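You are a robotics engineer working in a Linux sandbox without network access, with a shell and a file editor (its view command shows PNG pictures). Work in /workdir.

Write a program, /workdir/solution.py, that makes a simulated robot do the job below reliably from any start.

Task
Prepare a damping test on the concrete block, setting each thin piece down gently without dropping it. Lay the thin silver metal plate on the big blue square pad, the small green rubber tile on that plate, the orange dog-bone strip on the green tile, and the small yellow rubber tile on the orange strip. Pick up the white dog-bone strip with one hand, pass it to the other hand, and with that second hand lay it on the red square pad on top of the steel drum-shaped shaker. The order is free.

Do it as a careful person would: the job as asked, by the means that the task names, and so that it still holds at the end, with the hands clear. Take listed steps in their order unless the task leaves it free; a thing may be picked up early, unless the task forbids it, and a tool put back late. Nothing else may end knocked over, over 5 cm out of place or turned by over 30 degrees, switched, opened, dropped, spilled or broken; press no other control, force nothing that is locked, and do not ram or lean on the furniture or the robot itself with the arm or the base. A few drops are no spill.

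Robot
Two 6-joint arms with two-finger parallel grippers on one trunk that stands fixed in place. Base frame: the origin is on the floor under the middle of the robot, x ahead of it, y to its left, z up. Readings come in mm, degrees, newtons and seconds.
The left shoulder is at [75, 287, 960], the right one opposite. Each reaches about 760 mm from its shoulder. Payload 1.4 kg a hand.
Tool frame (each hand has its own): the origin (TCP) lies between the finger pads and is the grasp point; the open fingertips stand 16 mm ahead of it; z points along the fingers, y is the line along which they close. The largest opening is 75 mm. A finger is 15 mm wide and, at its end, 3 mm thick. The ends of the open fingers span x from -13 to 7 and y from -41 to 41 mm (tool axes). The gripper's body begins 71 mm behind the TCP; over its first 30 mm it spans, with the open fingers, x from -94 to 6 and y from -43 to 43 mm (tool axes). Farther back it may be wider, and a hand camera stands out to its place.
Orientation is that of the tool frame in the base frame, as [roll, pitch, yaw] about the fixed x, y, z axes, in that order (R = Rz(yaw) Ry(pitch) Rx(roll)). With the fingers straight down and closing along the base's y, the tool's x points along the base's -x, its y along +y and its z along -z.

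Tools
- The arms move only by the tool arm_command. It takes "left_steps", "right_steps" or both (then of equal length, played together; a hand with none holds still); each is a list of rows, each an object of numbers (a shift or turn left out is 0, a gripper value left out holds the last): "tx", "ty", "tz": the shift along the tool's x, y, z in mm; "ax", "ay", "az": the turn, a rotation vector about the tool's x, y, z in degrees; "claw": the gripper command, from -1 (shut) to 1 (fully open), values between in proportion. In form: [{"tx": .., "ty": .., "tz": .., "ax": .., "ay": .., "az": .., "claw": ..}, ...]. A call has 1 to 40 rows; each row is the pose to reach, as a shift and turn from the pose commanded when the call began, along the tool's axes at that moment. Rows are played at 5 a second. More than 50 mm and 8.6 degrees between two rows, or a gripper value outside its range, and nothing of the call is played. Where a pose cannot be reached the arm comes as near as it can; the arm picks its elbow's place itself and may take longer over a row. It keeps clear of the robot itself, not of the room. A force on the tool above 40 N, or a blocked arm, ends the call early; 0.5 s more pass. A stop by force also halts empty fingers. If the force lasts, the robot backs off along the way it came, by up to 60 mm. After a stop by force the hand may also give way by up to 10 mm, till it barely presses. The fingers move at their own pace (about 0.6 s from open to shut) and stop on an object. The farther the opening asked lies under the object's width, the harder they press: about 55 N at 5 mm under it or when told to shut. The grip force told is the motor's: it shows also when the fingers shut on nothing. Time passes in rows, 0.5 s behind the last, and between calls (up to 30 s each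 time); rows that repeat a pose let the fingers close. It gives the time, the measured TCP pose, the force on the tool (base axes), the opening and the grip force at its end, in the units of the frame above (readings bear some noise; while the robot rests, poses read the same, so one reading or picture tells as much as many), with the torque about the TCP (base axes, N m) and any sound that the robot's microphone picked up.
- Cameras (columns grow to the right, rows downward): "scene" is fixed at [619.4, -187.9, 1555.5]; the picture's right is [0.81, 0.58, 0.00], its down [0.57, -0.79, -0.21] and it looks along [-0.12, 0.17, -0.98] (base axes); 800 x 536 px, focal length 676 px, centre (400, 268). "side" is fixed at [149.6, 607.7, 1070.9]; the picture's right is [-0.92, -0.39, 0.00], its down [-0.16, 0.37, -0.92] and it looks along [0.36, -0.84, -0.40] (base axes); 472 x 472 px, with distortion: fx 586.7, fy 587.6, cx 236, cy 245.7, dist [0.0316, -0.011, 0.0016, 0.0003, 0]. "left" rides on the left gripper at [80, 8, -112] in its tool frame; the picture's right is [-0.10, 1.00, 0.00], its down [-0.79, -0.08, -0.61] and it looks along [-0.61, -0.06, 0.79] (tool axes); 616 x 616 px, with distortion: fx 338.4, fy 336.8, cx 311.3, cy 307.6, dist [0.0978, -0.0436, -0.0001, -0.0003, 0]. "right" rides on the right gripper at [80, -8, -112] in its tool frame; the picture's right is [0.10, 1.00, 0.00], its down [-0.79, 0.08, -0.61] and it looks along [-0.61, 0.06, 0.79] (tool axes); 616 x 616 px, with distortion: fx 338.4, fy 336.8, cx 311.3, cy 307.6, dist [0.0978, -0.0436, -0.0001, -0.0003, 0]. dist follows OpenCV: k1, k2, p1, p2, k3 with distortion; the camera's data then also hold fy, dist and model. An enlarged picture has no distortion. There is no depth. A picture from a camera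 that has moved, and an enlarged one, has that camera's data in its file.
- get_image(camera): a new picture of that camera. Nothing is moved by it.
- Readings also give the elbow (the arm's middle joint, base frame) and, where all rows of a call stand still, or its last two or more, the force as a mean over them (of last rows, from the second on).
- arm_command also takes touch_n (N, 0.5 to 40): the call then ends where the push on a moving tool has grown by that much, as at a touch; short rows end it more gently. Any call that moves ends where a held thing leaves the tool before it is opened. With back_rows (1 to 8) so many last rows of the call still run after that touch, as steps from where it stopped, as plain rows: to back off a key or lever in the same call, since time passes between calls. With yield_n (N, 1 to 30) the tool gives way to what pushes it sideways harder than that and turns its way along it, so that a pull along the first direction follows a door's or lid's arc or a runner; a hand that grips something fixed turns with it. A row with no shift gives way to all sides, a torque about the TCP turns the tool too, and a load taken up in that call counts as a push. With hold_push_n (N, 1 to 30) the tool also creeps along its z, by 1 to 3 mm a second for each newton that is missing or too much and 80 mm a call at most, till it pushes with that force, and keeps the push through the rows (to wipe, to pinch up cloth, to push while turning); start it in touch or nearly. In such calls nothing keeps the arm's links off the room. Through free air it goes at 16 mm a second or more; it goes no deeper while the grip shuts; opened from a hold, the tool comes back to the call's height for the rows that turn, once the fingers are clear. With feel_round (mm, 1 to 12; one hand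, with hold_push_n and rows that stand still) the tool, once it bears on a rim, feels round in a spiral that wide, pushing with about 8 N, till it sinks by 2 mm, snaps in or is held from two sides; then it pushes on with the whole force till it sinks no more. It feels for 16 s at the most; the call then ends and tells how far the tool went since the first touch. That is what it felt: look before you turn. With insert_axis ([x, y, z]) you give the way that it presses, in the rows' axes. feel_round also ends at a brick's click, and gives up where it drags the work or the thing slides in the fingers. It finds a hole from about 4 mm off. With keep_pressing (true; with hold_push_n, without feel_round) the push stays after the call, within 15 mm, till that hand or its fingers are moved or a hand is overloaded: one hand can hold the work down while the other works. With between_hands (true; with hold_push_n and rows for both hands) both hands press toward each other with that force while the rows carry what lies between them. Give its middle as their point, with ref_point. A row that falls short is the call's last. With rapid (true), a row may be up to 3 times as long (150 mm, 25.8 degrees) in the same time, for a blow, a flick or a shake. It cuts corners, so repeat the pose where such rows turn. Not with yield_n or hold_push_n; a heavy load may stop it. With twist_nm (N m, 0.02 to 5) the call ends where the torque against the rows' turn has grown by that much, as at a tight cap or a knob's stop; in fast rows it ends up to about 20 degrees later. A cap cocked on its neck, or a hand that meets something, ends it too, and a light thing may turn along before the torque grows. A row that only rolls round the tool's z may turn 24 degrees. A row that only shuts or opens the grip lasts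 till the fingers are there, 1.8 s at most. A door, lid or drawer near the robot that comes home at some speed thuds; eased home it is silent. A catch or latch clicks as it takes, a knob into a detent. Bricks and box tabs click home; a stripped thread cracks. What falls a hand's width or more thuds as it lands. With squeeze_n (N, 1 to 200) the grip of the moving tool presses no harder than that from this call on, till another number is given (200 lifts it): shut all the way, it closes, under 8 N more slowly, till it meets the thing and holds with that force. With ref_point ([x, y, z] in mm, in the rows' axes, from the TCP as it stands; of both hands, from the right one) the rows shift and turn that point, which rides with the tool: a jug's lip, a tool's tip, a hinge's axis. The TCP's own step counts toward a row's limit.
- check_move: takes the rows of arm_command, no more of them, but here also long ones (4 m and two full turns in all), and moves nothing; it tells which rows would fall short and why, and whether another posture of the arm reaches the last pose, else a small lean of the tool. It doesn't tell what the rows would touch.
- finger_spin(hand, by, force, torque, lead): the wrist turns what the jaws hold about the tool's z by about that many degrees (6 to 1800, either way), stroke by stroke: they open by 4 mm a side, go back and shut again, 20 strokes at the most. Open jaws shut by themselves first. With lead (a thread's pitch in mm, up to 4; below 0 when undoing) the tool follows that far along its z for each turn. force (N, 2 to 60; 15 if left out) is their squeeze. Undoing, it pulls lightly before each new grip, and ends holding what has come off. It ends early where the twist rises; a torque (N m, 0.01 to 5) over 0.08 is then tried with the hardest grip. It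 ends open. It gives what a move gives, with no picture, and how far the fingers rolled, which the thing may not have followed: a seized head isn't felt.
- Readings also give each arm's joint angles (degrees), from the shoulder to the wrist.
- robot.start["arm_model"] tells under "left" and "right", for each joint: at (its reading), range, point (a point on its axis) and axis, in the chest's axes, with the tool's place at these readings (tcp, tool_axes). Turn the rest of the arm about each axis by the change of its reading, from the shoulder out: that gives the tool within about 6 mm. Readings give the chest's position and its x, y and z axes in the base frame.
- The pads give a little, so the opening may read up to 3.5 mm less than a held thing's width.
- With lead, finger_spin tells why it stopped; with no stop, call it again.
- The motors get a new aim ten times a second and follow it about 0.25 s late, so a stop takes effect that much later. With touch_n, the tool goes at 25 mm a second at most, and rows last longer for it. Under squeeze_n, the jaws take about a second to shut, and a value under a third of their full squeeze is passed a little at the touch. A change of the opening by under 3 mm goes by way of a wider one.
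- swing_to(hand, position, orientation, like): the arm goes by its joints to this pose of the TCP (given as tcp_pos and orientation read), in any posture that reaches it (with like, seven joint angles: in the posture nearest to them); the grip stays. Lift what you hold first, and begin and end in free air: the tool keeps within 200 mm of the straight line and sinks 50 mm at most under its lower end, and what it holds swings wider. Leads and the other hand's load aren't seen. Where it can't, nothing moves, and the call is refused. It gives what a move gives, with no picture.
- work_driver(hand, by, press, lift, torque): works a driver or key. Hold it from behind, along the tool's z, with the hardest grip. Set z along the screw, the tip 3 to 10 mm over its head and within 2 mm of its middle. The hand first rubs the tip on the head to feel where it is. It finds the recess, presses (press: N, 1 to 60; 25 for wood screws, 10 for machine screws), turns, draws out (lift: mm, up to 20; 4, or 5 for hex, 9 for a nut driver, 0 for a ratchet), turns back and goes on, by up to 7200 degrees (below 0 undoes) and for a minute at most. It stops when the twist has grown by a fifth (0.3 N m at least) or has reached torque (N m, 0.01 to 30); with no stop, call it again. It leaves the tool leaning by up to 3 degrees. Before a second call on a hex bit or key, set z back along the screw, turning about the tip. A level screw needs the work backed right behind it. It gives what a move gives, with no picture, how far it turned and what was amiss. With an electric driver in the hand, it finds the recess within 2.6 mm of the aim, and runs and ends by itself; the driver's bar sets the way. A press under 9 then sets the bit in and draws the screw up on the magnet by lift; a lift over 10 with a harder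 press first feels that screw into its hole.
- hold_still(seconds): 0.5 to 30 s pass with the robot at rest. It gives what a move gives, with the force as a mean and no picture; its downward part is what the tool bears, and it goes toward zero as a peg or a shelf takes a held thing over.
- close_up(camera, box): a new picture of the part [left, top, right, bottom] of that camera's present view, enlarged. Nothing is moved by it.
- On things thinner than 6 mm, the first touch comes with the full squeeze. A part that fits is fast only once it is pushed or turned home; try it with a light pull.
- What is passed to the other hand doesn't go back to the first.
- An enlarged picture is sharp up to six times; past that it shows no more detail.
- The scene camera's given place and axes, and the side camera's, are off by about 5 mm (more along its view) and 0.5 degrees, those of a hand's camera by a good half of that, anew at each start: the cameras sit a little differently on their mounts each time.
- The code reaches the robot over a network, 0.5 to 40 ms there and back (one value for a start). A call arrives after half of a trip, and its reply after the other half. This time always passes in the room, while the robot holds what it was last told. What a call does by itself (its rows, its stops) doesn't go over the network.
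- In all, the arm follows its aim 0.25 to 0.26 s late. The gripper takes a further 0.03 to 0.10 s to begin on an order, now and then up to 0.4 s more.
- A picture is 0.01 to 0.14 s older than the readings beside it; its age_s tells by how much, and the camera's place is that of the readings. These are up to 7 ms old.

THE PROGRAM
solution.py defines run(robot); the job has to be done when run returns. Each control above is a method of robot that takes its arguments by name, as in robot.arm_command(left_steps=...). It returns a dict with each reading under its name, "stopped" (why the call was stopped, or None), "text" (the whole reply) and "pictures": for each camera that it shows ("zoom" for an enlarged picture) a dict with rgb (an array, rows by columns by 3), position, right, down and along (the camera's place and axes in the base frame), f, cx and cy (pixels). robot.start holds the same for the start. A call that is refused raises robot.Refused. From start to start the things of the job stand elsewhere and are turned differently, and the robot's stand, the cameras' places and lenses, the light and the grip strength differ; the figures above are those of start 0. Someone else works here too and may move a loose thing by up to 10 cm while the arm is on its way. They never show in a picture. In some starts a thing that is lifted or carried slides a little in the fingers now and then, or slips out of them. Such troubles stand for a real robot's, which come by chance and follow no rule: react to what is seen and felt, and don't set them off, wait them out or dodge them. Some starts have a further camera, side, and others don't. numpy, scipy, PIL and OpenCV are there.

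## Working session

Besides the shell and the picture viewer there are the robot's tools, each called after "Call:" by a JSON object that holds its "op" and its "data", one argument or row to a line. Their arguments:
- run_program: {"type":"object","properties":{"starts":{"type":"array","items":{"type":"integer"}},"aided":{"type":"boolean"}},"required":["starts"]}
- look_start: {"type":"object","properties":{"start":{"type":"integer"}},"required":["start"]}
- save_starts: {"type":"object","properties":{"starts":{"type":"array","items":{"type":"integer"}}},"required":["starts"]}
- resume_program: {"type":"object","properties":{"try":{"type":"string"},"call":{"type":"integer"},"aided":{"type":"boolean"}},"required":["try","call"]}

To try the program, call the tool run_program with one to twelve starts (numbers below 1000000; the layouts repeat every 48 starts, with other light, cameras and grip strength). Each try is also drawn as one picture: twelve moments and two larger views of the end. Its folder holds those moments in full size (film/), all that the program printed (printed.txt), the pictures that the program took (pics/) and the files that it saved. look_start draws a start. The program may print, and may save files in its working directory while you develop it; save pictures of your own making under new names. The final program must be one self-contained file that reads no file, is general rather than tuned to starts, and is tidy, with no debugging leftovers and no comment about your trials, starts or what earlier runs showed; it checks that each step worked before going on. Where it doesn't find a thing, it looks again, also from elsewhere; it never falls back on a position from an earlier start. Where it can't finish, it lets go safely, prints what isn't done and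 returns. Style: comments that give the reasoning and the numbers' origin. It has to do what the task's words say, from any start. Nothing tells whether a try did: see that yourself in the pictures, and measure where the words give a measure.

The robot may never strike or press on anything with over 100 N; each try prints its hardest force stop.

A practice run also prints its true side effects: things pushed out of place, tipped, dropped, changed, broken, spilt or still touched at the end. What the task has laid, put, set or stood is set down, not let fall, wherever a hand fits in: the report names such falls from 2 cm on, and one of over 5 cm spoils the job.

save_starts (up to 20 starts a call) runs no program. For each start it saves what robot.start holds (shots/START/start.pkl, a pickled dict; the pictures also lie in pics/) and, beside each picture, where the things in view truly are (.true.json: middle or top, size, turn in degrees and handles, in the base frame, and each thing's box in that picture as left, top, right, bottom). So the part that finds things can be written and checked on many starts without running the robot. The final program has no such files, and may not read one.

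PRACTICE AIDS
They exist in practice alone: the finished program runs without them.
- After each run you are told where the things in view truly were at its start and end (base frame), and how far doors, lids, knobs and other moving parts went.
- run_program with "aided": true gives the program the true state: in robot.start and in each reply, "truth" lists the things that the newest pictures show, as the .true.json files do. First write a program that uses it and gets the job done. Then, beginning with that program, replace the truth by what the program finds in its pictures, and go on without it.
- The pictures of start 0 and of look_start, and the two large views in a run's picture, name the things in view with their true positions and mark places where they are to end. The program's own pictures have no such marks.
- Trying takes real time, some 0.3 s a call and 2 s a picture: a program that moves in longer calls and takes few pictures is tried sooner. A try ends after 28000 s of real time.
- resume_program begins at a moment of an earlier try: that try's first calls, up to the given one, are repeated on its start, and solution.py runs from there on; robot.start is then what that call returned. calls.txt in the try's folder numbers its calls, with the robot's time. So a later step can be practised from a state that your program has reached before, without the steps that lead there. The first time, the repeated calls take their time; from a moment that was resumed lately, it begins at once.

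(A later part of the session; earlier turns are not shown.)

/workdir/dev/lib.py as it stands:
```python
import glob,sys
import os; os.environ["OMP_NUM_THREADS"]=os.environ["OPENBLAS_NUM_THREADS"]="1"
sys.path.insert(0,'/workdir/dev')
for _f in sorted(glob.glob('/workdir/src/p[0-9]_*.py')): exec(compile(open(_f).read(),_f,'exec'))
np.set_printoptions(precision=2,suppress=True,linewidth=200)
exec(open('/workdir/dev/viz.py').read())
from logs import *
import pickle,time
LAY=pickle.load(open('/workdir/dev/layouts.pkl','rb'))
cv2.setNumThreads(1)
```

```bash
cd /workdir; cat src/p1_model.py src/p2_plan.py | tail -c +29501; cat exp/debug.py dev/mk.py dev/an.py dev/tt.sh dev/rp.py
```

```text
m, tool, point, opening, load=None, wanted=35.0):
    """A pose above `tool` that shows a point and is safe while the arm's error is not yet measured there."""
    back, aside, up, tilt = (a.ravel() for a in np.meshgrid((0, 30, 60, 100), (-60, -30, 0, 30, 60), (40, 55, 80, 120), (0, 15)))
    c = to_coordinates(arm, tool)
    shift = np.c_[-back, aside, up] @ turn(2, c[3])[:3, :3].T
    tools = from_coordinates(c + np.c_[shift, 0 * up, 0 * up, -tilt])
    cost = np.maximum(wanted - clearance(world, arm, tools, opening, load), 0) \
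        + norm(shift, axis=1) / 12 + tilt / 4 + np.maximum(off_centre(tools, point) - 10, 0)
    return tools[np.argmin(cost)]


def vantage(world, arms, point):
    """(arm, tool pose) from which a hand camera has a clear view of the block round a point, or None."""
    heading, down, far = (a.ravel() for a in np.meshgrid(np.arange(0, 360, 15.0), (45, 57, 70), (260, 330, 400)))
    sight = (turn(2, heading) @ turn(1, down))[:, :3, 0]
    tools = pose(point - far[:, None] * sight) @ turn(2, heading) @ turn(1, 109 + down) @ pose(-EYE)
    line = point + (0, 0, 10) - np.linspace(0.1, 1, 12)[:, None, None] * far[:, None] * sight
    free = np.min([s.distance(line).min(0) for s in world.rig + TRUNK], 0)
    options = []
    for arm in arms:
        gap = clearance(world, arm, tools, 75)
        score = np.where((gap > 25) & (free > 3), np.minimum(gap, 45) + np.minimum(free, 40) / 2 + down / 5 - far / 25, -99)
        options.append((score.max(), arm, tools[score.argmax()]))
    score, arm, tool = max(options, key=lambda e: e[0])
    return (arm, tool) if score > -99 else None


def resting_pose(world, arm):
    """High, near its own shoulder and turned away from the other arm."""
    outward = np.arange(-20, 51, 10.0)
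    q = np.array([(a * (1 if arm.side == "left" else -1), 5, 95, 70, 0, 0) for a in outward])
    tools = arm.forward(q)
    return tools[np.argmax(np.minimum(world.gaps(arm, q, 75)[0], 70) - np.abs(outward - 20) / 2)]
import pickle,time,traceback
np.set_printoptions(precision=1,suppress=True,linewidth=250)
def draw(view,items,hulls=(),scale=1,gamma=1):
    im=np.clip(view.rgb,0,255).astype(np.uint8).copy()
    own=[i.hulls() for i in items]
    for k,it in enumerate(items):
        it=copy.copy(it); P,T,W,lit=it.edges(view,list(hulls)+[h for j,hs in enumerate(own) if j!=k for h in hs])
        if len(P)<1: continue
        t,c=find_edges(view,it.name,P,T,W,lit,max(1,1.5*np.median(view.pixel_size(P))))
        for p,tt,cc,px in zip(P,t,c,view.pixel_size(P)):
            u=view.pixels(p); ok=cc>.3 and abs(tt)<2.2*np.hypot(.5*px,.25)
            cv2.circle(im,tuple((u*16).round().astype(int)),16,(0,255,255) if ok else (255,0,255),-1,cv2.LINE_AA,4)
    return im
class Dbg: n=0; calls=0; f=None; last=None; t=0; step=''; truth=None; log=[]; job=None
def L(*a):
    if Dbg.f is None: Dbg.f=open('trace.txt','w')
    print(f'[{Dbg.calls:3d} {Dbg.t:5.1f}]',*a,file=Dbg.f,flush=True)
class Spy:
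    def __init__(s,r): s.r=r; s.start=r.start; s.Refused=r.Refused
    def __getattr__(s,k):
        f=getattr(s.r,k)
        def g(**kw):
            Dbg.calls+=1; r=f(**kw); Dbg.t=r.get('time',Dbg.t); Dbg.truth=r.get('truth',Dbg.truth); Dbg.reply=r
            if r.get('stopped') or 'sound' in r.get('text','').lower() or 'thud' in r.get('text',''): L('  !!',k,r.get('stopped'),[l for l in r['text'].split('\n') if 'sound' in l.lower() or 'thud' in l])
            if k=='get_image':
                p=dict(r['pictures'][kw['camera']]); p['rgb']=None; Dbg.pic=p
            return r
        return g
_fit=fit
def fit(view,items,covariance,fixed=(),riding=(),*a,**k):
    Dbg.last=(fixed,riding); return _fit(view,items,covariance,fixed,riding,*a,**k)
_update=Watch.update
def update(self,view,covariance,arm=None,seeking=False):
    t0=time.process_time(); before=arm.tool() if arm else None; P0=dict(self.world.pieces); h0=arm.hold if arm and arm.load else None
    if arm: Dbg.log.append(pickle.dumps(dict(n=Dbg.n,call=Dbg.calls,camera=view.camera,cov=covariance,seeking=seeking,side=arm.side,pic=getattr(Dbg,'pic',None),watch={k:v for k,v in vars(self).items() if k not in('robot','arms','world')},world=(self.world.bench,self.world.pieces),arms={a.side:{k:v for k,v in vars(a).items() if k not in('robot','partner','as_read')} for a in self.arms})))
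    items=_update(self,view,covariance,arm,seeking)
    hulls=[solid_hull(s,1) for s in self.world.rig]+[h for o in self.arms if o is not arm for h in o.hulls()]+(hand_hulls(arm.tool(),arm.opening) if arm else [])
    im=draw(view,items,hulls); cv2.putText(im,f'{Dbg.n} {Dbg.step}',(4,im.shape[0]-8),0,.7,(255,255,0),2); cv2.imwrite(f'o{Dbg.n:03d}.jpg',im[...,::-1],[1,88])
    s=f'look{Dbg.n}{"S" if seeking else " "} {arm.side[0] if arm else "-"} '+' '.join(f'{"*" if i.held else ""}{i.name[:2]}{i.support:.1f}/{i.seen:.1f}' for i in items if i.seen>.1)
    if arm: s+=f' tip{apply(arm.tool(),TIP)} d{untwist(inv(before@pose(TIP))@arm.tool()@pose(TIP))}'
    for n,M in self.world.pieces.items():
        d=untwist(inv(P0[n])@M) if n in P0 else None
        if d is None or norm(d)>2.5: s+=f' {n[:2]}->{M[:3,3]}'+('' if d is None else f'{d}')
    s+=''.join(f' LOST {n}' for n in P0 if n not in self.world.pieces)
    if h0 is not None:
        M=arm.tool()@arm.hold; s+=f' dhold{untwist(inv(h0)@arm.hold)}'
        if GOAL[arm.load] in self.world.pieces: s+=f' off{M[:3,3]-self.world.top(GOAL[arm.load])[:3,3]} lev{np.degrees(M[2,:2])}'
    L(s,'%.1fs'%(time.process_time()-t0)); Dbg.n+=1
    return items
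Watch.update=update
_follow=Arm.follow
def follow(self,corners,pace,rest=True):
    _follow(self,corners,pace,rest); m=self.miss(from_coordinates(corners[-1])); r=Dbg.reply
    L(f'  move {self.side[0]} len{path_length(corners).sum():.0f} miss{from_coordinates(corners[-1])[:3,:3]@m[:3]}{m[3:]} F{np.array(r[self.side+"_ft_force"])} w{self.opening:.1f}')
Arm.follow=follow
_grip=Arm.grip
def grip(self,opening,**k):
    t=self.tool(); _grip(self,opening,**k); L(f'  grip {self.side[0]} {opening} -> {self.opening} {Dbg.reply[self.side+"_grasp_force"]}N moved{self.tool()[:3,3]-t[:3,3]}')
Arm.grip=grip
_td=Arm.touch_down
def touch_down(self,tool,*a):
    c=Dbg.calls; r=_td(self,tool,*a); L(f'  touch {self.side[0]} borne {r} calls{Dbg.calls-c} miss{self.tip()-apply(tool,TIP)} F{np.array(Dbg.reply[self.side+"_ft_force"])}'); return r
Arm.touch_down=touch_down
_pp=plan_path
def plan_path(*a,**k):
    t0=time.process_time(); r=_pp(*a,**k); L(f'  path least{r[1]:.0f} {time.process_time()-t0:.1f}s'); return r
def wrapjob(name):
    f=getattr(Job,name)
    def g(self,*a,**k):
        old=Dbg.step; Dbg.step=name+' '+' '.join(x if isinstance(x,str) else x.name if isinstance(x,Grasp) else (x.load or '') if isinstance(x,Arm) else '' for x in a)
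        L('==',Dbg.step,*[x.side for x in a if isinstance(x,Arm)],*[{k:float(v) for k,v in vars(x).items() if k in('heading','along','tilt','lean','skew')} for x in a if isinstance(x,Grasp)])
        try: return f(self,*a,**k)
        except Trouble as e: L('TROUBLE',e); raise
        finally: Dbg.step=old
    setattr(Job,name,g)
for _n in('pick','lay','hand_over','hunt','put_away','clear_away','finish'):
    if hasattr(Job,_n): wrapjob(_n)
_ph=plan_handover
def plan_handover(*a):
    r=_ph(*a)
    if Dbg.step.startswith('hand'): L('  handover',r and (round(r[0],2),r[1][:3,3],round(yaw_of(r[1])),r[2].heading,r[2].along,r[2].tilt))
    return r
_print=print
def print(*a,**k):
    _print(*a,**k)
    if 'file' not in k: L('PRINT',*a)
_run=run
def run(robot):
    try: _run(Spy(robot))
    except Exception: L(traceback.format_exc()); print([l[:150] for l in traceback.format_exc().split('\n') if '^^' not in l][-5:])
    finally: pickle.dump(Dbg.log,open('looks.pkl','wb')); print('calls',Dbg.calls,'looks',Dbg.n,'cpu %.0f'%time.process_time())
import sys,glob,pickle,numpy as np
parts=[open(f).read() for f in sorted(glob.glob('/workdir/src/p[0-9]_*.py'))]
s=''.join(parts)
for f in sys.argv[1:]:
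    t=open(f).read()
    if 'LAY' in t:
        L=pickle.load(open('/workdir/dev/layouts.pkl','rb'))
        s+='\nLAY=[(np.array(b),{n:np.array(m) for n,m in p.items()}) for b,p in '+repr([(b.round(5).tolist(),{n:m.round(5).tolist() for n,m in p.items()}) for b,p in L])+']\n'
    s+='\n'+t
open('/workdir/solution.py','w').write(s)
import sys,glob,re,numpy as np
def nums(s): return np.array([float(x) for x in re.findall(r'-?\d+\.?\d*',s)])
for d in sorted(sum((glob.glob(f'/workdir/runs/{a}*') for a in sys.argv[1:]),[]),key=lambda d:(d.split('/')[-1][:3],int(d.split('start')[-1]))):
    try: T=open(d+'/trace.txt').read().split('\n')
    except: continue
    out=[]; step=''; touches=0; grips=[]
    for i,l in enumerate(T):
        b=l[l.find(']')+2:]; c=l[1:4].strip()
        if b.startswith('=='):
            if touches>1: out.append(f'{step}:touch x{touches}')
            touches=0; w=b.split(); step=w[1][:4]+'-'+(w[2][:2] if len(w)>2 else '')
            if w[1]=='pick': g=nums(b[b.find('{'):]); grips.append(f"{w[2][0]}{w[3][0].upper()}{g[1]:.0f}/{g[2]:.0f}"+(f'/l{g[3]:.0f}' if g[3] else '')+(f'/k{g[4]:.0f}' if g[4] else ''))
            elif w[1] not in('lay','hand_over','finish'): out.append(f'@{c} '+b[3:])
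        elif 'handover' in b: g=nums(b.replace('float64','')); grips.append(f'H{g[0]:.1f}/z{g[3]:.0f}/{g[-2]:.0f}/{g[-1]:.0f}' if len(g) else 'Hnone')
        elif 'TROUBLE' in b or '!!' in b or 'Traceback' in b: out.append(f'@{c} '+b.replace('TROUBLE','T:').strip()[:110])
        elif 'touch' in b:
            touches+=1; m=nums(b[b.find('miss'):])
            if 'False' in b or abs(m[2]-1.3)>2.2 or np.hypot(*m[:2])>3.5: out.append(f'@{c} {step} {b.strip()[8:60]}')
        elif 'path least' in b:
            if nums(b)[0]<8: out.append(f'@{c} {step} {b.strip()}')
        elif b.startswith('look'):
            n=b.split()[0]
            m=re.search(r'dhold\[([^\]]*)\]',b)
            if m and (np.linalg.norm(nums(m[1])[:3])>4 or np.linalg.norm(nums(m[1])[3:])>4): out.append(f'{n} {step} dhold[{m[1]}]')
            m=re.search(r'\*(\w\w)(\d\.\d)/',b)
            if m and float(m[2])<.55: out.append(f'{n} {step} held {m[2]}')
            if 'LOST' in b: out.append(f'{n} '+b[b.find('LOST'):][:12])
            if int(c)>2:
                for m in re.finditer(r'(\w\w)->\[([^\]]*)\](?:\[([^\]]*)\])?',b):
                    v=nums(m[3]) if m[3] else None
                    if v is None or np.linalg.norm(v[:3])>9 or abs(v[5])>4: out.append(f'{n} {m[1]}->'+('new' if v is None else f'{np.linalg.norm(v[:3]):.0f}mm,{v[5]:.0f}d'))
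        elif 'grip' in b:
            v=nums(b[b.find('moved'):])
            if np.linalg.norm(v)>3: out.append(f'@{c} {step} {b.strip()}')
    o=[]
    for x in out:
        if not o or x.split(' ',1)[-1]!=o[-1].split(' ',1)[-1]: o.append(x)
    print(d.split('/')[-1],' '.join(grips)); 
    if o: print('     ',' | '.join(o))
#!/bin/bash
# usage: tt.sh run pattern before after
d=$(ls -d /workdir/runs/*$1 | tail -1)
grep -v "path least" $d/trace.txt | grep -n -B${3:-8} -A${4:-8} -E "${2:-TROUBLE}" | cut -c1-${5:-230}
from replay import *
# usage: rp.py COLS HEIGHT CROP run:n,n,a-b ...
ims=[];tags=[]
for a in sys.argv[4:]:
    r,ns=a.split(':'); E=looks(r)
    for n in ns.split(','):
      for k in (range(int(n.split('-')[0]),int(n.split('-')[1])+1) if '-' in n else [int(n)]):
        if k not in E: continue
        e=E[k]; w,arm,v=restore(e); before=arm.tool(); P0=dict(w.world.pieces); h0=arm.hold if arm.load else None; t0=time.time()
        items=w.update(v,e['cov'],arm,e['seeking'])
        s=f'{r}:{k}{"S" if e["seeking"] else " "} '+' '.join(f'{"*" if i.held else ""}{i.name[:2]}{i.support:.1f}/{i.seen:.1f}' for i in items if i.seen>.1)+f' d{untwist(inv(before@pose(TIP))@arm.tool()@pose(TIP)).round(1)}'
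        for n,M in w.world.pieces.items():
            d=untwist(inv(P0[n])@M) if n in P0 else None
            if d is None or norm(d)>2.5: s+=f' {n[:2]}->{M[:3,3].round(1)}'+('' if d is None else f'{d.round(1)}')
        s+=''.join(f' LOST {n}' for n in P0 if n not in w.world.pieces)
        if h0 is not None: s+=f' dhold{untwist(inv(h0)@arm.hold).round(1)}'
        print(s,'%.1fs'%(time.time()-t0))
        im=draw(v,items,[solid_hull(s,1) for s in w.world.rig]+[h for o in w.arms if o is not arm for h in o.hulls()]+hand_hulls(arm.tool(),arm.opening))
        if sys.argv[3]=='1': im=im[30:410,118:498]
        if sys.argv[3]=='2': im=im[160:360,208:408]
        ims.append(im); tags.append(f'{r}:{k}')
sheet(ims,int(sys.argv[1]),int(sys.argv[2]),tags=tags)
```

```bash
cd /workdir; cat src/p3_vision.py
```

```text
# ----------------------------------------------------------------------------
# Pictures
# ----------------------------------------------------------------------------
# Hue (degrees, concrete at the origin of the chroma plane) and its spread over lamps and cameras.
HUES = {"red": (24, 13), "orange": (48, 11), "board": (55, 10), "yellow": (76, 9), "green": (172, 35), "blue": (252, 25)}
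ROUNDING = {"red": 2.0, "blue": 2.0, "green": 1.6, "yellow": 1.6, "board": 2.0}  # radius of the edges
LABEL = (25.0, 10.4)  # on the plate
BOARD_SIZE = (270, 345, 22)
# A finger's outline as its hand's camera sees it (tool axes, y from the gripping face): up the outer
# side, over the tip and down the inner side.
FINGER_SILHOUETTE = np.array([(6.6, 11.7, -22), (5.5, 7.8, -10.4), (6.1, 2.6, 16), (5.5, 0.1, 16), (-5.5, 0.1, 16), (-25.7, 0.1, -8)])


def ramp(x, low, high):
    return np.clip((x - low) / (high - low), 0, 1)


def chroma(rgb):
    r, g, b = np.moveaxis(rgb + 8, -1, 0)
    mean = (r + g + b) / 3
    return (r - g) / mean, ((r + g) / 2 - b) / mean, mean


def likeness(name, rgb):
    """How well colours suit a thing, from 0 to 1."""
    a, b, mean = chroma(rgb)
    saturation = np.hypot(a, b)
    if name not in HUES:
        return ramp(saturation, 0.35, 0.22)
    hue, spread = HUES[name]
    if 30 < hue < 120:
        hue = hue + np.interp(mean, (80, 200, 240), (0, 9, 25))  # in strong light the red channel runs out first
    off = np.abs(wrap(np.degrees(np.arctan2(b, a)) - hue))
    like = ramp(off, 1.7 * spread, spread) * ramp(saturation, 0.13, 0.27)
    return like + (np.maximum(like, 0.45) - like) * ramp(mean, 30, 18)  # deep shade could be any colour


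def colour_gains(picture):
    """Gains that take out a camera's colour cast; most of a wide picture is grey floor and concrete."""
    rgb = np.asarray(picture["rgb"], np.float32)[::4, ::4].reshape(-1, 3)
    a, b, mean = chroma(rgb)
    lit = (mean > np.percentile(mean, 45)) & (mean < max(225, np.percentile(mean, 70)))
    cast = rgb[lit & (np.hypot(a - np.median(a[lit]), b - np.median(b[lit])) < 0.15)].mean(0)
    cast *= (1.015, 1, 0.975)  # concrete is a little warmer than that mixture
    return cast.mean() / cast


class View:
    """A picture with its lens. The camera frame has x to the right, y down and z along the view."""

    def __init__(self, picture, gains):
        self.rgb = np.asarray(picture["rgb"], np.float32) * gains
        self.size = np.array(self.rgb.shape[1::-1])
        axes = np.array([picture[k] for k in ("right", "down", "along")], float).T
        self.camera = pose(picture["position"], Rotation.from_matrix(axes).as_matrix())
        self.f = np.array([picture["f"], picture.get("fy") or picture["f"]])
        self.centre = np.array([picture["cx"], picture["cy"]]) - 0.5
        self.dist = np.zeros(5) if picture.get("dist") is None else np.array(picture["dist"], float)

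    def pixels(self, points):
        q = (points - self.camera[:3, 3]) @ self.camera[:3, :3]
        depth = np.maximum(q[..., 2], 1e-3)
        x, y = q[..., 0] / depth, q[..., 1] / depth
        r = np.minimum(x * x + y * y, 2.0)
        k1, k2, p1, p2, k3 = self.dist
        g = 1 + r * (k1 + r * (k2 + r * k3))
        return np.stack([x * g + 2 * p1 * x * y + p2 * (r + 2 * x * x),
                         y * g + p1 * (r + 2 * y * y) + 2 * p2 * x * y], -1) * self.f + self.centre

    def colours(self, points):
        """Colours at a two-dimensional array of points."""
        uv = np.clip(self.pixels(points), -5, 2000).astype(np.float32)
        return cv2.remap(self.rgb, uv[..., 0], uv[..., 1], cv2.INTER_LINEAR, borderMode=cv2.BORDER_REPLICATE)

    def shows(self, points, hulls=()):
        """Which points (n, 3) lie in the picture with none of the convex hulls in front of them."""
        uv = self.pixels(points)
        seen = ((uv > 3) & (uv < self.size - 4)).all(-1)
        eye = self.camera[:3, 3]
        rays = np.ascontiguousarray((points - eye).T, np.float32)
        for planes in hulls:
            start = (planes[:, :3] @ eye + planes[:, 3]).astype(np.float32)
            front = start > 0
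            if front.any():
                # A ray is stopped if it has passed all planes that face the eye before it leaves by another.
                rate = (planes[:, :3].astype(np.float32) / -(start[:, None] + np.float32(1e-6))) @ rays
                entry = rate[front].min(0)
                seen &= (entry < 1) | (entry < rate[~front].max(0, initial=0))
        return seen

    def overlooks(self, points):
        """Whether points are seen from at least 20 degrees above, so that a shape can be told from its top."""
        sight = self.camera[:3, 3] - points
        return sight[..., 2] > 0.34 * norm(sight, axis=-1)

    def pixel_size(self, points):
        return ((points - self.camera[:3, 3]) @ self.camera[:3, 2]) / self.f[0]


def hull(points):
    return np.unique(ConvexHull(points).equations.round(5), axis=0)


def solid_hull(solid, grow=0.0):
    half = solid.half + grow
    if len(half) == 2:
        normals = np.vstack([turn(2, np.arange(0, 360, 22.5))[:, :3, 0], [(0, 0, 1), (0, 0, -1)]])
        reach = np.r_[np.full(16, half[0]), half[1], half[1]]
    else:
        normals, reach = np.vstack([np.eye(3), -np.eye(3)]), np.r_[half, half]
    normals = normals @ solid.place[:3, :3].T
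    return np.c_[normals, -reach - normals @ solid.place[:3, 3]]


def hand_hulls(tool, opening):
    """Fingers and palm, 1.5 mm oversize."""
    x, z = FINGER_OUTLINE.T
    thick = 3 + (16 - z) * 24 / 73
    hulls = [hull(apply(tool, np.vstack([np.c_[x, s * (opening / 2 + y), z] for y in (0 * thick, thick)])))
             for s in (-1, 1)]
    return [h - (0, 0, 0, 1.5) for h in hulls] + [solid_hull(box((-100, 12), (-58, 58), (-125, -66)).moved(tool))]


def arm_hulls(F, opening):
    """A whole arm, given by its frames, as seen by another camera; 6 mm oversize."""
    rays = np.array([(x, y, z) for x in (-1, 0, 1) for y in (-1, 0, 1) for z in (-1, 0, 1) if x or y or z], float)
    rays /= norm(rays, axis=1)[:, None]
    parts = list(zip(F, LINKS)) + [(F[4], PALM[-13:-9]), (F[4], PALM[-9:-1])]
    return [h - (0, 0, 0, 4) for h in hand_hulls(F[4], opening)] + \
        [hull(apply(M, (s[:, None, :3] + (s[:, None, 3:] + 6) * rays).reshape(-1, 3))) for M, s in parts]


def outline(name):
    """Corners of a thing seen from above, anticlockwise, and its height."""
    x, y, z = BOARD_SIZE if name == "board" else SIZE[name]
    x, y = x / 2, y / 2
    half = [(x, -y), (x, y)]
    if name in STRIPS:
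        half += [(TAB_FROM, y), (NECK_TO, NECK_WIDTH / 2), (-NECK_TO, NECK_WIDTH / 2), (-TAB_FROM, y)]
    return np.vstack([half, -np.array(half)]), z


def piece_hulls(name, M, grow=0.0):
    if name not in STRIPS:
        x, y, z = np.array(BOARD_SIZE if name == "board" else SIZE[name]) / 2
        return [solid_hull(Solid(M @ pose((0, 0, z)), (x, y, z)), grow)]
    corners, height = outline(name)
    parts = corners[corners[:, 0] > 0], corners[corners[:, 0] < 0], corners[np.abs(corners[:, 0]) < TAB_FROM] * (1.2, 1)
    return [hull(apply(M, [(x, y, z) for x, y in part for z in (0, height)])) - (0, 0, 0, grow) for part in parts]


def visible_edges(name, eye, spacing):
    """Points on the edges that stand out from this eye, in the thing's frame: the points, the way
    along each edge and the way out of the thing square to the line of sight."""
    corners, height = outline(name)
    radius = ROUNDING.get(name, 0.0)
    corners = corners - radius * np.sign(corners)
    low, high, up = radius, height - radius, np.array([0, 0, 1.0])
    ends = np.roll(corners, -1, 0)
    sides = np.c_[(ends - corners) @ ((0, -1), (1, 0)) / norm(ends - corners, axis=1)[:, None], np.zeros(len(ends))]
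    facing = (sides[:, :2] * (eye[:2] - corners)).sum(1) > 0
    top, bottom = eye[2] > high, eye[2] < low
    # The grey flanks of the white strip stand out from the concrete only close up and from the side.
    flanks = name != "white" or spacing < 3 and eye[2] < 0.6 * norm(eye[:2])
    lines = []
    for i, (a, b) in enumerate(zip(corners, ends)):
        # White and silver have no colour to tell their flanks by, so their top edges count all round.
        if top != facing[i] or top and name in ("white", "plate"):
            lines.append(((*a, high), (*b, high), sides[i] - up if top and facing[i] else sides[i] + up))
        if bottom != facing[i] and flanks:
            lines.append(((*a, low), (*b, low), sides[i] - up))
        if facing[i] != facing[i - 1] and np.cross(sides[i - 1], sides[i])[2] > 0 and flanks:
            lines.append(((*a, low), (*a, high), sides[i] + sides[i - 1]))
    if name == "plate" and top:
        label = np.c_[np.sign(corners) * LABEL / 2, np.full(4, high)]
        lines += [(label[i], label[(i + 1) % 4], sides[i]) for i in range(4)]
    points, along, out = sample_lines(lines, eye, spacing)
    return points + radius * out, along, out


def sample_lines(lines, eye, spacing):
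    points, along, out = [np.zeros((0, 3))], [np.zeros((0, 3))], [np.zeros((0, 3))]
    for a, b, outward in lines:
        a, b = np.array(a, float), np.array(b, float)
        n = int(norm(b - a) / spacing + 0.3)
        P = a + (b - a) * ((np.arange(n) + 0.7) / (n + 0.4))[:, None]
        T = np.broadcast_to((b - a) / norm(b - a), P.shape)
        W = np.cross(P - eye, T)
        keep = norm(W, axis=1) > 0.15 * norm(P - eye, axis=1)  # edges seen end-on tell nothing
        W = W / norm(W, axis=1)[:, None] * np.sign(W @ outward)[:, None]
        points.append(P[keep]), along.append(T[keep]), out.append(W[keep])
    return np.vstack(points), np.vstack(along), np.vstack(out)


def find_edges(view, name, points, along, out, lit, reach):
    """For each point, how far out (mm) the thing's edge lies in the picture, and how clear it is (0 to 1).
    `lit` marks the edges of a top face that is in sight."""
    pixel = view.pixel_size(points)[:, None]
    step = np.maximum(0.6 * pixel, reach / 22)
    n = int(np.ceil((reach / step).max()))
    t = np.arange(-n - 6, n + 7) * step
    line = points[:, None] + t[..., None] * out[:, None]
    rgb = sum(view.colours(line + k * np.maximum(pixel, 0.4)[..., None] * along[:, None]) for k in (-1, 0, 1)) / 3
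    rgb = cv2.GaussianBlur(rgb, (5, 1), 0.9)
    brightness = rgb.mean(-1)
    slope = norm(rgb[:, 2:] - rgb[:, :-2], axis=-1) / (brightness[:, 1:-1] + 60)
    slope, t = slope[:, 4:-4], t[:, 5:-5]

    def either_side(values):
        return values[:, :-10] / 2 + values[:, 2:-8] / 2, values[:, 10:] / 2 + values[:, 8:-2] / 2

    inside, outside = either_side(likeness(name, rgb))
    inner, outer = either_side(np.log(brightness + 15))
    if name in HUES:
        fitting = np.clip(inside - outside, 0, 1)
        if name == "orange":  # wood has nearly its hue, but is less red
            fitting = np.maximum(fitting, 0.6 * inside * ramp(np.subtract(*either_side(chroma(rgb)[0])), 0.03, 0.1))
    elif name == "white":
        fitting = inside * np.where(lit[:, None], ramp(inner - outer, 0.02, 0.15), 0.7)
    elif name == "finger":
        fitting = ramp(outer - inner, 0.1, 0.5) * ramp(inner, 4.9, 4.6)
    else:
        fitting = inside
    clear = fitting * slope ** 2 / (slope ** 2 + 0.05 ** 2)
    merit = clear * slope ** 0.3 * np.exp(-0.5 * (t / reach) ** 2) * (np.abs(t) <= reach + step)
    merit[:, 1:-1] *= (slope[:, 1:-1] >= slope[:, :-2]) & (slope[:, 1:-1] >= slope[:, 2:])
    rows, i = np.arange(len(points)), 1 + merit[:, 1:-1].argmax(1)
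    before, peak, after = (slope[rows, i + k] for k in (-1, 0, 1))
    between = np.clip((after - before) / (2 * (2 * peak - before - after) + 1e-9), -0.5, 0.5)
    return t[rows, i] + between * step[:, 0], clear[rows, i] * (merit[rows, i] > 0)


def spread(*sigmas):
    """Covariance of a pose that may be off by so much along and about its own axes (mm, degrees)."""
    return np.diag((np.array(sigmas, float) + 1e-3) ** 2)


def motion_rows(M, points, out):
    """How far points move along `out` for each unit of a small shift and turn of the frame M."""
    R = M[:3, :3]
    return np.c_[out @ R, np.radians(np.cross(points - M[:3, 3], out) @ R)]


def seen_from(covariance, M):
    """The covariance of a frame, told for another frame that is fixed at M in it."""
    A = np.vstack([motion_rows(np.eye(4), M[:3, 3], M[:3, :3].T), np.c_[np.zeros((3, 3)), M[:3, :3].T]])
    return A @ covariance @ A.T


class Item:
    """A thing in a fit: its pose, the covariance of that, and whether it rides with the camera.
    The fit leaves the share of its edges that are in sight, the share of those that were found, and
    the covariance that remains as seen from the camera."""

    def __init__(self, name, M, covariance, held=False):
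        self.name, self.pose, self.covariance, self.held = name, M, covariance, held
        self.seen, self.support, self.quality = 0.0, 0.0, 0.0

    def hulls(self):
        return piece_hulls(self.name, self.pose, -0.8)

    def model(self, eye, spacing):
        return visible_edges(self.name, eye, max(spacing, 12.0 if self.name == "board" else 2.5))

    def edges(self, view, hulls):
        eye = apply(inv(self.pose), view.camera[:3, 3])
        P, T, W = self.model(eye, 3 * float(view.pixel_size(self.pose[:3, 3])))
        lit = (P[:, 2] > P[:, 2].max(initial=0) - 0.01) & (eye[2] - P[:, 2] > 0.07 * norm(eye))
        P, T, W = apply(self.pose, P), T @ self.pose[:3, :3].T, W @ self.pose[:3, :3].T
        seen = view.shows(P, hulls)
        if self.name in STRIPS:
            seen &= view.shows(P + 0.3 * W, piece_hulls(self.name, self.pose, -0.3))
        if self.name in SIZE and len(P):
            seen &= view.colours(P[None])[0].mean(-1) > 20  # nothing can be told in deep shade
        self.seen = seen.mean() if len(P) else 0.0
        return P[seen], T[seen], W[seen], lit[seen]


class Fingers(Item):
    """The open fingers as their own camera sees them; they tell how that camera sits on its mount."""

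    def __init__(self, tool, opening):
        super().__init__("finger", tool, spread(5, 5, 5, 0.2, 0.2, 0.2), True)
        self.opening = opening

    def hulls(self):
        return []

    def model(self, eye, spacing):
        parts = []
        for s in (-1, 1):
            corners = (FINGER_SILHOUETTE + (0, self.opening / 2, 0)) * (1, s, 1)
            outward = ((0, s, 0), (0, s, 0), (1, 0, 1), (0, -s, 0), (0, -s, 0))
            parts += [sample_lines([line], eye, min(1.5, norm(line[1] - line[0]) / 4))
                      for line in zip(corners, corners[1:], outward)]
        return [np.vstack(arrays) for arrays in zip(*parts)]


def fit(view, items, covariance, fixed=(), riding=(), reaches=(6, 4, 2.5, 1.5, 1), expected=None):
    """Moves the camera and the items until their edges lie on those in the picture, seeking them within
    ever smaller reaches (mm). `covariance` is that of the camera about its expected pose; the new one is
    returned. `fixed` are hulls that hide things, and `riding` are such hulls in camera axes."""
    expected = view.camera if expected is None else expected
    first = [inv(view.camera) @ item.pose if item.held else item.pose for item in items]
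    x = np.r_[untwist(inv(expected) @ view.camera), np.zeros(6 * len(items))]
    information = prior = block_diag(inv(covariance), *[inv(item.covariance) for item in items])
    for reach in reaches:
        hulls = list(fixed) + [h @ inv(view.camera) for h in riding]
        own = [item.hulls() for item in items]
        J, offsets, clear, noise, owner = [], [], [], [], []
        for k, item in enumerate(items):
            P, T, W, lit = item.edges(view, hulls + [h for j, hs in enumerate(own) if j != k for h in hs])
            item.support = 0.0
            if len(P) >= 5:
                pixel = view.pixel_size(P)
                t, c = find_edges(view, item.name, P, T, W, lit, max(reach, 1.5 * np.median(pixel)))
                rows = np.zeros((len(P), len(x)))
                rows[:, 6 * k + 6:6 * k + 12] = motion_rows(item.pose, P, W)
                rows[:, :6] = 0 if item.held else -motion_rows(view.camera, P, W)
                J.append(rows), offsets.append(t), clear.append(c), owner.append(np.full(len(P), k))
                noise.append(np.hypot(0.5 * pixel, 0.6 if item.name == "board" else 0.25))
        if not J:
            break
        J, offsets, clear, noise, owner = np.vstack(J), *map(np.concatenate, (offsets, clear, noise, owner))
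        dx = np.zeros(len(x))
        for scale in (1, 0.6, 0.35, 0.25, 0.25):
            width = np.maximum(scale * reach, 1.3 * noise)
            # Neighbouring points share their errors, so only every fourth counts as a measurement.
            weight = clear / (1 + ((offsets - J @ dx) / width) ** 2) ** 2 / np.maximum(noise, 0.15 * reach) ** 2 / 4
            information = prior + J.T @ (J * weight[:, None])
            dx = np.linalg.solve(information, J.T @ (weight * offsets) - prior @ x)
        x += dx
        view.camera = expected @ twist(x[:6])
        found = ramp(clear, 0.1, 0.5) * (np.abs(offsets - J @ dx) < 2.2 * noise)
        for k, item in enumerate(items):
            item.pose = (view.camera @ first[k] if item.held else first[k]) @ twist(x[6 * k + 6:6 * k + 12])
            item.support = float(found[owner == k].mean()) if (owner == k).any() else 0.0
    for k, item in enumerate(items):
        item.covariance = inv(information[6 * k + 6:6 * k + 12, 6 * k + 6:6 * k + 12])
    return inv(information)[:6, :6]


def align(view, covariance, known, found):
    """Moves the camera so that the points found (by name) come to lie before the known ones, each within
    about 3 mm. One that is more than 3.5 sigma off is left out: that piece may have been moved."""
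    names, eye, rows, offsets = list(found), view.camera[:3, 3], [], []
    for name in names:
        across = np.linalg.svd((found[name] - eye)[None])[2][1:]
        rows.append(-motion_rows(view.camera, known[name], across))
        offsets.append(across @ (found[name] - known[name]))
    best = 12 * len(names), np.zeros(6)
    for count in range(1, len(names) + 1):
        for some in itertools.combinations(range(len(names)), count):
            J, r = np.vstack([rows[i] for i in some]), np.concatenate([offsets[i] for i in some])
            weighed = np.linalg.solve(J @ covariance @ J.T + 3 ** 2 * np.eye(len(r)), r)
            cost = r @ weighed + 12 * (len(names) - count)
            if cost < best[0]:
                best = cost, covariance @ J.T @ weighed
    view.camera = view.camera @ twist(best[1])


# ----------------------------------------------------------------------------
# Searching a level plane for a piece
# ----------------------------------------------------------------------------
CELL = 1.5  # mm per cell of the top views that are searched


def stencil(corners, size):
    """Filled outline (mm about the middle) on a square of cells."""
    mask = np.zeros((size, size), np.uint8)
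    cv2.fillPoly(mask, [np.round((corners / CELL + size // 2) * 16).astype(np.int32)], 255, cv2.LINE_AA, 4)
    return mask.astype(np.float32) / 255


def unit_sum(kernel):
    return kernel / (np.abs(kernel).sum() + 1e-9)


def orientation_field(image, floor):
    """Edge directions as doubled angles in two channels, so that the sign of an edge does not count."""
    x, y = cv2.Sobel(image, cv2.CV_32F, 1, 0), cv2.Sobel(image, cv2.CV_32F, 0, 1)
    return np.stack([x * x - y * y, 2 * x * y]) / (x * x + y * y + floor ** 2)


def search(view, name, middle, reach, yaws, hulls, allowed=None, count=3):
    """Likely (score, pose), best first, of a piece lying at the height of `middle` and within `reach` of it."""
    corners, height = outline(name)
    size = 2 * int((norm(corners[0]) + 22) / CELL) + 1
    ticks = np.arange(-int(reach / CELL) - size // 2, int(reach / CELL) + size // 2 + 1) * CELL
    grid = np.stack([*np.meshgrid(ticks, ticks), np.full((len(ticks),) * 2, height)], -1) + middle
    seen = view.shows(grid[::3, ::3].reshape(-1, 3) + (0, 0, 1), hulls).reshape(grid[::3, ::3].shape[:2])
    seen = cv2.resize(seen.astype(np.float32), grid.shape[:2], interpolation=cv2.INTER_LINEAR)
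    if not seen.any():
        return []
    rgb = view.colours(grid)
    like = likeness(name, rgb) * ramp(rgb.max(-1), 15, 30)
    bright = cv2.GaussianBlur(np.log(rgb.mean(-1) + 15), (0, 0), 0.7)
    if name == "white":
        # White is at least a quarter brighter than the concrete, and narrower than 32 mm.
        like *= ramp(cv2.morphologyEx(bright, cv2.MORPH_TOPHAT, np.ones((21, 21), np.uint8)), 0.06, 0.2)
    layers = [(like - 0.35) * seen]
    if name == "plate":
        # The plate mirrors anything, so it is known by its edges, its label and the dark text on that.
        text = ramp(cv2.morphologyEx(bright, cv2.MORPH_BLACKHAT, np.ones((5, 5), np.uint8)), 0.04, 0.22)
        layers = [text * like * seen] + [cv2.GaussianBlur(f * seen, (0, 0), 0.9) for f in orientation_field(bright, 0.1)]
    # The flanks that face the camera show as if the underside lay shifted towards it.
    sight = view.camera[:3, 3] - middle
    shift = np.clip(sight[:2] * height / max(sight[2], 30), -18, 18) * (name in HUES)
    padded = [fft.next_fast_len(len(ticks), True)] * 2
    spectra = [fft.rfft2(layer.astype(np.float32), padded) for layer in layers]
    best, best_yaw = np.full(seen.shape, -9, np.float32), np.zeros(seen.shape, np.float32)
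    for yaw in yaws:
        R = turn(2, yaw)[:2, :2].T
        inside = np.max([stencil(corners @ R + k * shift, size) for k in (0, 0.5, 1)], 0)
        ring = cv2.dilate(inside, np.ones((7, 7), np.uint8)) - inside
        kernels = [unit_sum(inside) - unit_sum(ring)]
        if name == "plate":
            label = stencil(np.sign(corners) * LABEL / 2 @ R, size)
            rims = [orientation_field(shape, 2.0) for shape in (inside, label)]
            rims = [rim / np.hypot(*rim).sum() for rim in rims]
            kernels = [0.7 * (unit_sum(label) - unit_sum(inside - label)), *(0.8 * rims[0] + 0.2 * rims[1])]
        product = sum(a * fft.rfft2(k.astype(np.float32), padded).conj() for a, k in zip(spectra, kernels))
        score = np.roll(fft.irfft2(product, padded), size // 2, (0, 1))[:len(ticks), :len(ticks)]
        best_yaw[score > best], best = yaw, np.maximum(score, best)
    best[np.abs(grid[..., :2] - middle[:2]).max(-1) > reach] = -9
    if allowed is not None:
        best[best > 0.2] *= allowed(grid[best > 0.2] - (0, 0, height))
    found = []
    for _ in range(count):
        i, j = np.unravel_index(best.argmax(), best.shape)
        if best[i, j] < max([0.2] + [0.6 * s for s, _ in found]):
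            break
        found.append((float(best[i, j]), flat(*grid[i, j, :2], middle[2], best_yaw[i, j])))
        best[max(i - 12, 0):i + 13, max(j - 12, 0):j + 13] = -9
    return found


def symmetry(name):
    return 90 if SIZE[name][0] == SIZE[name][1] else 180


def recognise(view, name, middle, reach, hulls, yaws=None, allowed=None, solids=()):
    """The best find of a search that its edges bear out and that lies in none of the solids, as an Item, or None."""
    yaws = np.arange(0, symmetry(name), 7.5) if yaws is None else yaws
    finds = []
    for score, M in search(view, name, np.asarray(middle, float), reach, yaws, hulls, allowed):
        item, trial = Item(name, M, spread(6, 6, 0, 0, 0, 8)), copy.copy(view)
        # The camera may rise and lean a little about the piece, as its pose is not yet known for sure.
        leeway = seen_from(spread(0, 0, 5, 2, 2, 0), inv(M) @ view.camera)
        fit(trial, [item], leeway, hulls, reaches=(5, 3, 1.5, 1))
        item.quality = score * item.support
        room = all(s.distance(piece_spheres(name, item.pose)[:, :3]).min() > -3 for s in solids)
        if room and item.support > 0.6 and item.quality > (0.38 if name == "plate" else 0.25):
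            finds.append(item)
    return max(finds, key=lambda item: item.quality, default=None)


def find_bench(view, hulls):
    """Poses of the bench and the red pad from a view from above, or None. The pad marks the shaker's axis;
    the wooden board and the black side plates give the heading. The robot faces the bench's front."""
    red = recognise(view, "red", (600, 0, TABLE_TOP), 600, hulls, np.arange(0, 90, 10))
    if red is None:
        return None
    x, y = (a.ravel() for a in np.meshgrid(np.arange(-165, 166, 6.0), np.arange(-201, 202, 6.0)))
    around = np.c_[x, y, np.full(len(x), BOARD_TOP + 0.5)][(np.abs(x) > 110) | (np.abs(y) > 133)]
    plates = np.array([(x, y, 876) for x in range(-104, 105, 4) for y in (-124.5, 124.5)], float)
    rig, scores = [solid_hull(s) for s in SHAKER + NEIGHBOURS], {}
    for yaw in np.arange(-80, 80, 2.0):
        bench, local = flat(*red.pose[:2, 3], 0, yaw), copy.copy(view)
        local.camera = inv(bench) @ view.camera
        P = around[local.shows(around, rig + [h @ bench for h in hulls])]
        if len(P) > 20:
            expected = ~local.shows(P + 0.05 * (P - local.camera[:3, 3]), [solid_hull(BOARD)])
            wood = likeness("board", local.colours(P[None])[0])
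            dark = ramp(local.colours(plates[None])[0].mean(-1), 110, 70) * local.shows(plates)
            scores[yaw] = np.minimum(wood, expected).sum() / (np.maximum(wood, expected).sum() + 1) + 0.5 * dark.mean()
    yaw = max(scores, key=scores.get, default=None)
    return (flat(*red.pose[:2, 3], 0, yaw), red.pose) if scores and scores[yaw] > 0.5 else None
```

```bash
cd /workdir; ls runs | tail -20; python3 dev/an.py 013 | cut -c1-700; cat dev/replay.py
```

```text
011_start10
011_start12
011_start3
011_start7
012_start10
012_start12
012_start3
012_start7
013_start0
013_start11
013_start13
013_start14
013_start15
013_start16
013_start2
013_start4
013_start5
013_start6
013_start8
013_start9
013_start0 wL-47/35 H0.9/z625/-54/35 pR0/30 gL0/20 oL-16/35/l-8 yL0/55
      @82 T: the plate piece is not to be seen in its place | @113 lay-or path least7 0.4s
013_start2 wL-47/30 H0.8/z625/-48/50 pR0/25 gL0/15 oL-47/15 yL0/50/k-10
      look11S hand-wh dhold[ 7.1 -0.1 -1.6  0.3  2.7  0.2] | look12S lay-wh held 0.4 | look13 lay-wh held 0.5 | @62 lay-pl borne True calls4 miss[2.7 3.3 0.1] F[ 1.4  1.8 -1.4 | lay-pl:touch x2 | @136 lay-ye path least5 0.5s
013_start4 wL-47/30/l8 H0.8/z625/-48/50 pR0/0 gL0/15 oR0/25 yL0/55
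      @48 pick-pl borne True calls3 miss[-1.  -0.7  3.7] F[-2.5 -1.4   | @98 pick-or borne True calls3 miss[ 0.  -0.6  3.6] F[ 2.7  2.6 - | @102 lay-or path least4 0.2s | @125 lay-ye path least7 0.4s
013_start5 wL-47/40 wL-47/40 H1.0/z625/-48/35 pR0/0 gL0/15 oL-16/15/l-8 yL-7/50
      look3S wh->53mm,-178d | @128 lay-ye path least6 0.2s | @138 lay-ye borne True calls3 miss[ 3.4 -2.1  2.1] F[-1.5  0.   
013_start6 wL-47/40 H1.0/z625/-48/35 pR0/35 gL0/15 oL-47/15 yL-7/50
      look15S re->2mm,5d | @57 lay-pl path least7 0.0s | @132 lay-ye path least7 0.2s
013_start8 wL-47/30 H0.8/z625/-48/50 pR0/0 gR0/15 oL16/25/l-16/k-10 yL0/50/k-10
      look35 pick-or dhold[-2.8 -0.6 -2.9  0.1  0.8  3.4] | look43 pick-ye dhold[ 1.9  0.1 -5.2  0.5  0.2 -0.3] | @126 lay-ye path least4 0.6s
013_start9 wL-47/40 H1.0/z625/-48/35 pR0/20 gL0/20
      @81 T: the plate piece is not to be seen in its place | @109 put_away green left | @118 put_-gr borne True calls4 miss[ 3.9 -2.8  0.3] F[ 0.2  0.1 -
013_start11 wL-53/35/l-8 H1.0/z625/-48/35 pR0/35 gR0/15 oL0/20 yL-7/50
      look15S re->2mm,5d | @97 pick-or borne True calls3 miss[ 5.5 -2.4  2.3] F[ 4.4 -2.7 - | look35 pick-or dhold[-3.8 -0.1 -1.8 -0.2 -0.3 -0.2] | @111 lay-or borne True calls3 miss[ 1.5 -3.2  1.5] F[ 5.6 -4.6 - | @124 lay-ye path least6 0.3s
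013_start13 wL-47/30 H0.7/z625/-48/60 pR0/35 gR0/15 oL-47/35 yR-7/50
      @51 pick-pl borne True calls4 miss[ 0.7  0.6 -1.3] F[ 3.4  1.5 -
013_start14 wL-47/30 H0.8/z625/-54/45 pR0/20 gL0/15 oR-47/15 yL0/55
      @88 lay-gr borne True calls3 miss[ 3.1 -2.9  4.3] F[-2.8  3.1   | lay-gr:touch x2 | @108 pick-or borne True calls3 miss[2.9 3.7 7. ] F[-6.3 -8.   4.8 | look37 pick-or dhold[-2.4 -0.1 -6.5  0.   2.3 -0.1] | lay-ye:touch x2
013_start15 wL-47/30 H0.8/z625/-48/45 pR0/40/k10 gL0/35 oR-53/45 yR0/50/k-10
      @78 lay-gr path least7 0.2s | look37 lay-or held 0.4 | @111 lay-or borne True calls4 miss[ 2.8  1.9 -1.4] F[-0.7 -1.6 - | look38 lay-or held 0.5 | @124 lay-ye path least4 0.2s
013_start16 wL-47/40 H1.0/z625/-48/35 pR0/0 gL0/15 oL53/35 yL-7/50
      look15S re->2mm,5d | look15S wh->3mm,4d | @67 lay-pl borne True calls3 miss[5.  3.7 1.2] F[ 0.2  0.8 -0.1 | lay-pl:touch x2 | @143 lay-ye path least5 0.0s
from lib import *
import json
class Rob: pass
def looks(run):
    d=sorted(glob.glob(f'/workdir/runs/*{run}'))[-1]; out={}
    pics={}
    for f in sorted(glob.glob(d+'/pics/*.json')):
        if 'true' in f: continue
        p=json.load(open(f)); pics[(os.path.basename(f)[4:-5],tuple(np.round(p['position'],1)))]=(f,p)
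    for b in pickle.load(open(d+'/looks.pkl','rb')):
        e=pickle.loads(b); e['dir']=d
        if e['pic'] is None or e['call']<3: f=d+f'/pics/000_{e["side"]}.json'; p=json.load(open(f))
        else: f,p=pics[(e['side'],tuple(np.round(e['pic']['position'],1)))]
        e['file']=f.replace('.json','.png'); e['p']=p; out[e['n']]=e
    return out
def restore(e):
    arms={}
    for s,v in e['arms'].items():
        a=Arm.__new__(Arm); a.__dict__.update(copy.deepcopy(v)); a.as_read=Chain(s); arms[s]=a
    w=Watch.__new__(Watch); w.__dict__.update(copy.deepcopy(e['watch'])); w.arms=list(arms.values()); w.world=World(*e['world'])
    p=dict(e['p']); p['rgb']=cv2.imread(e['file'])[...,::-1]
    v=View(p,w.gains[e['side']]); v.camera=e['camera']
    return w,arms[e['side']],v
```

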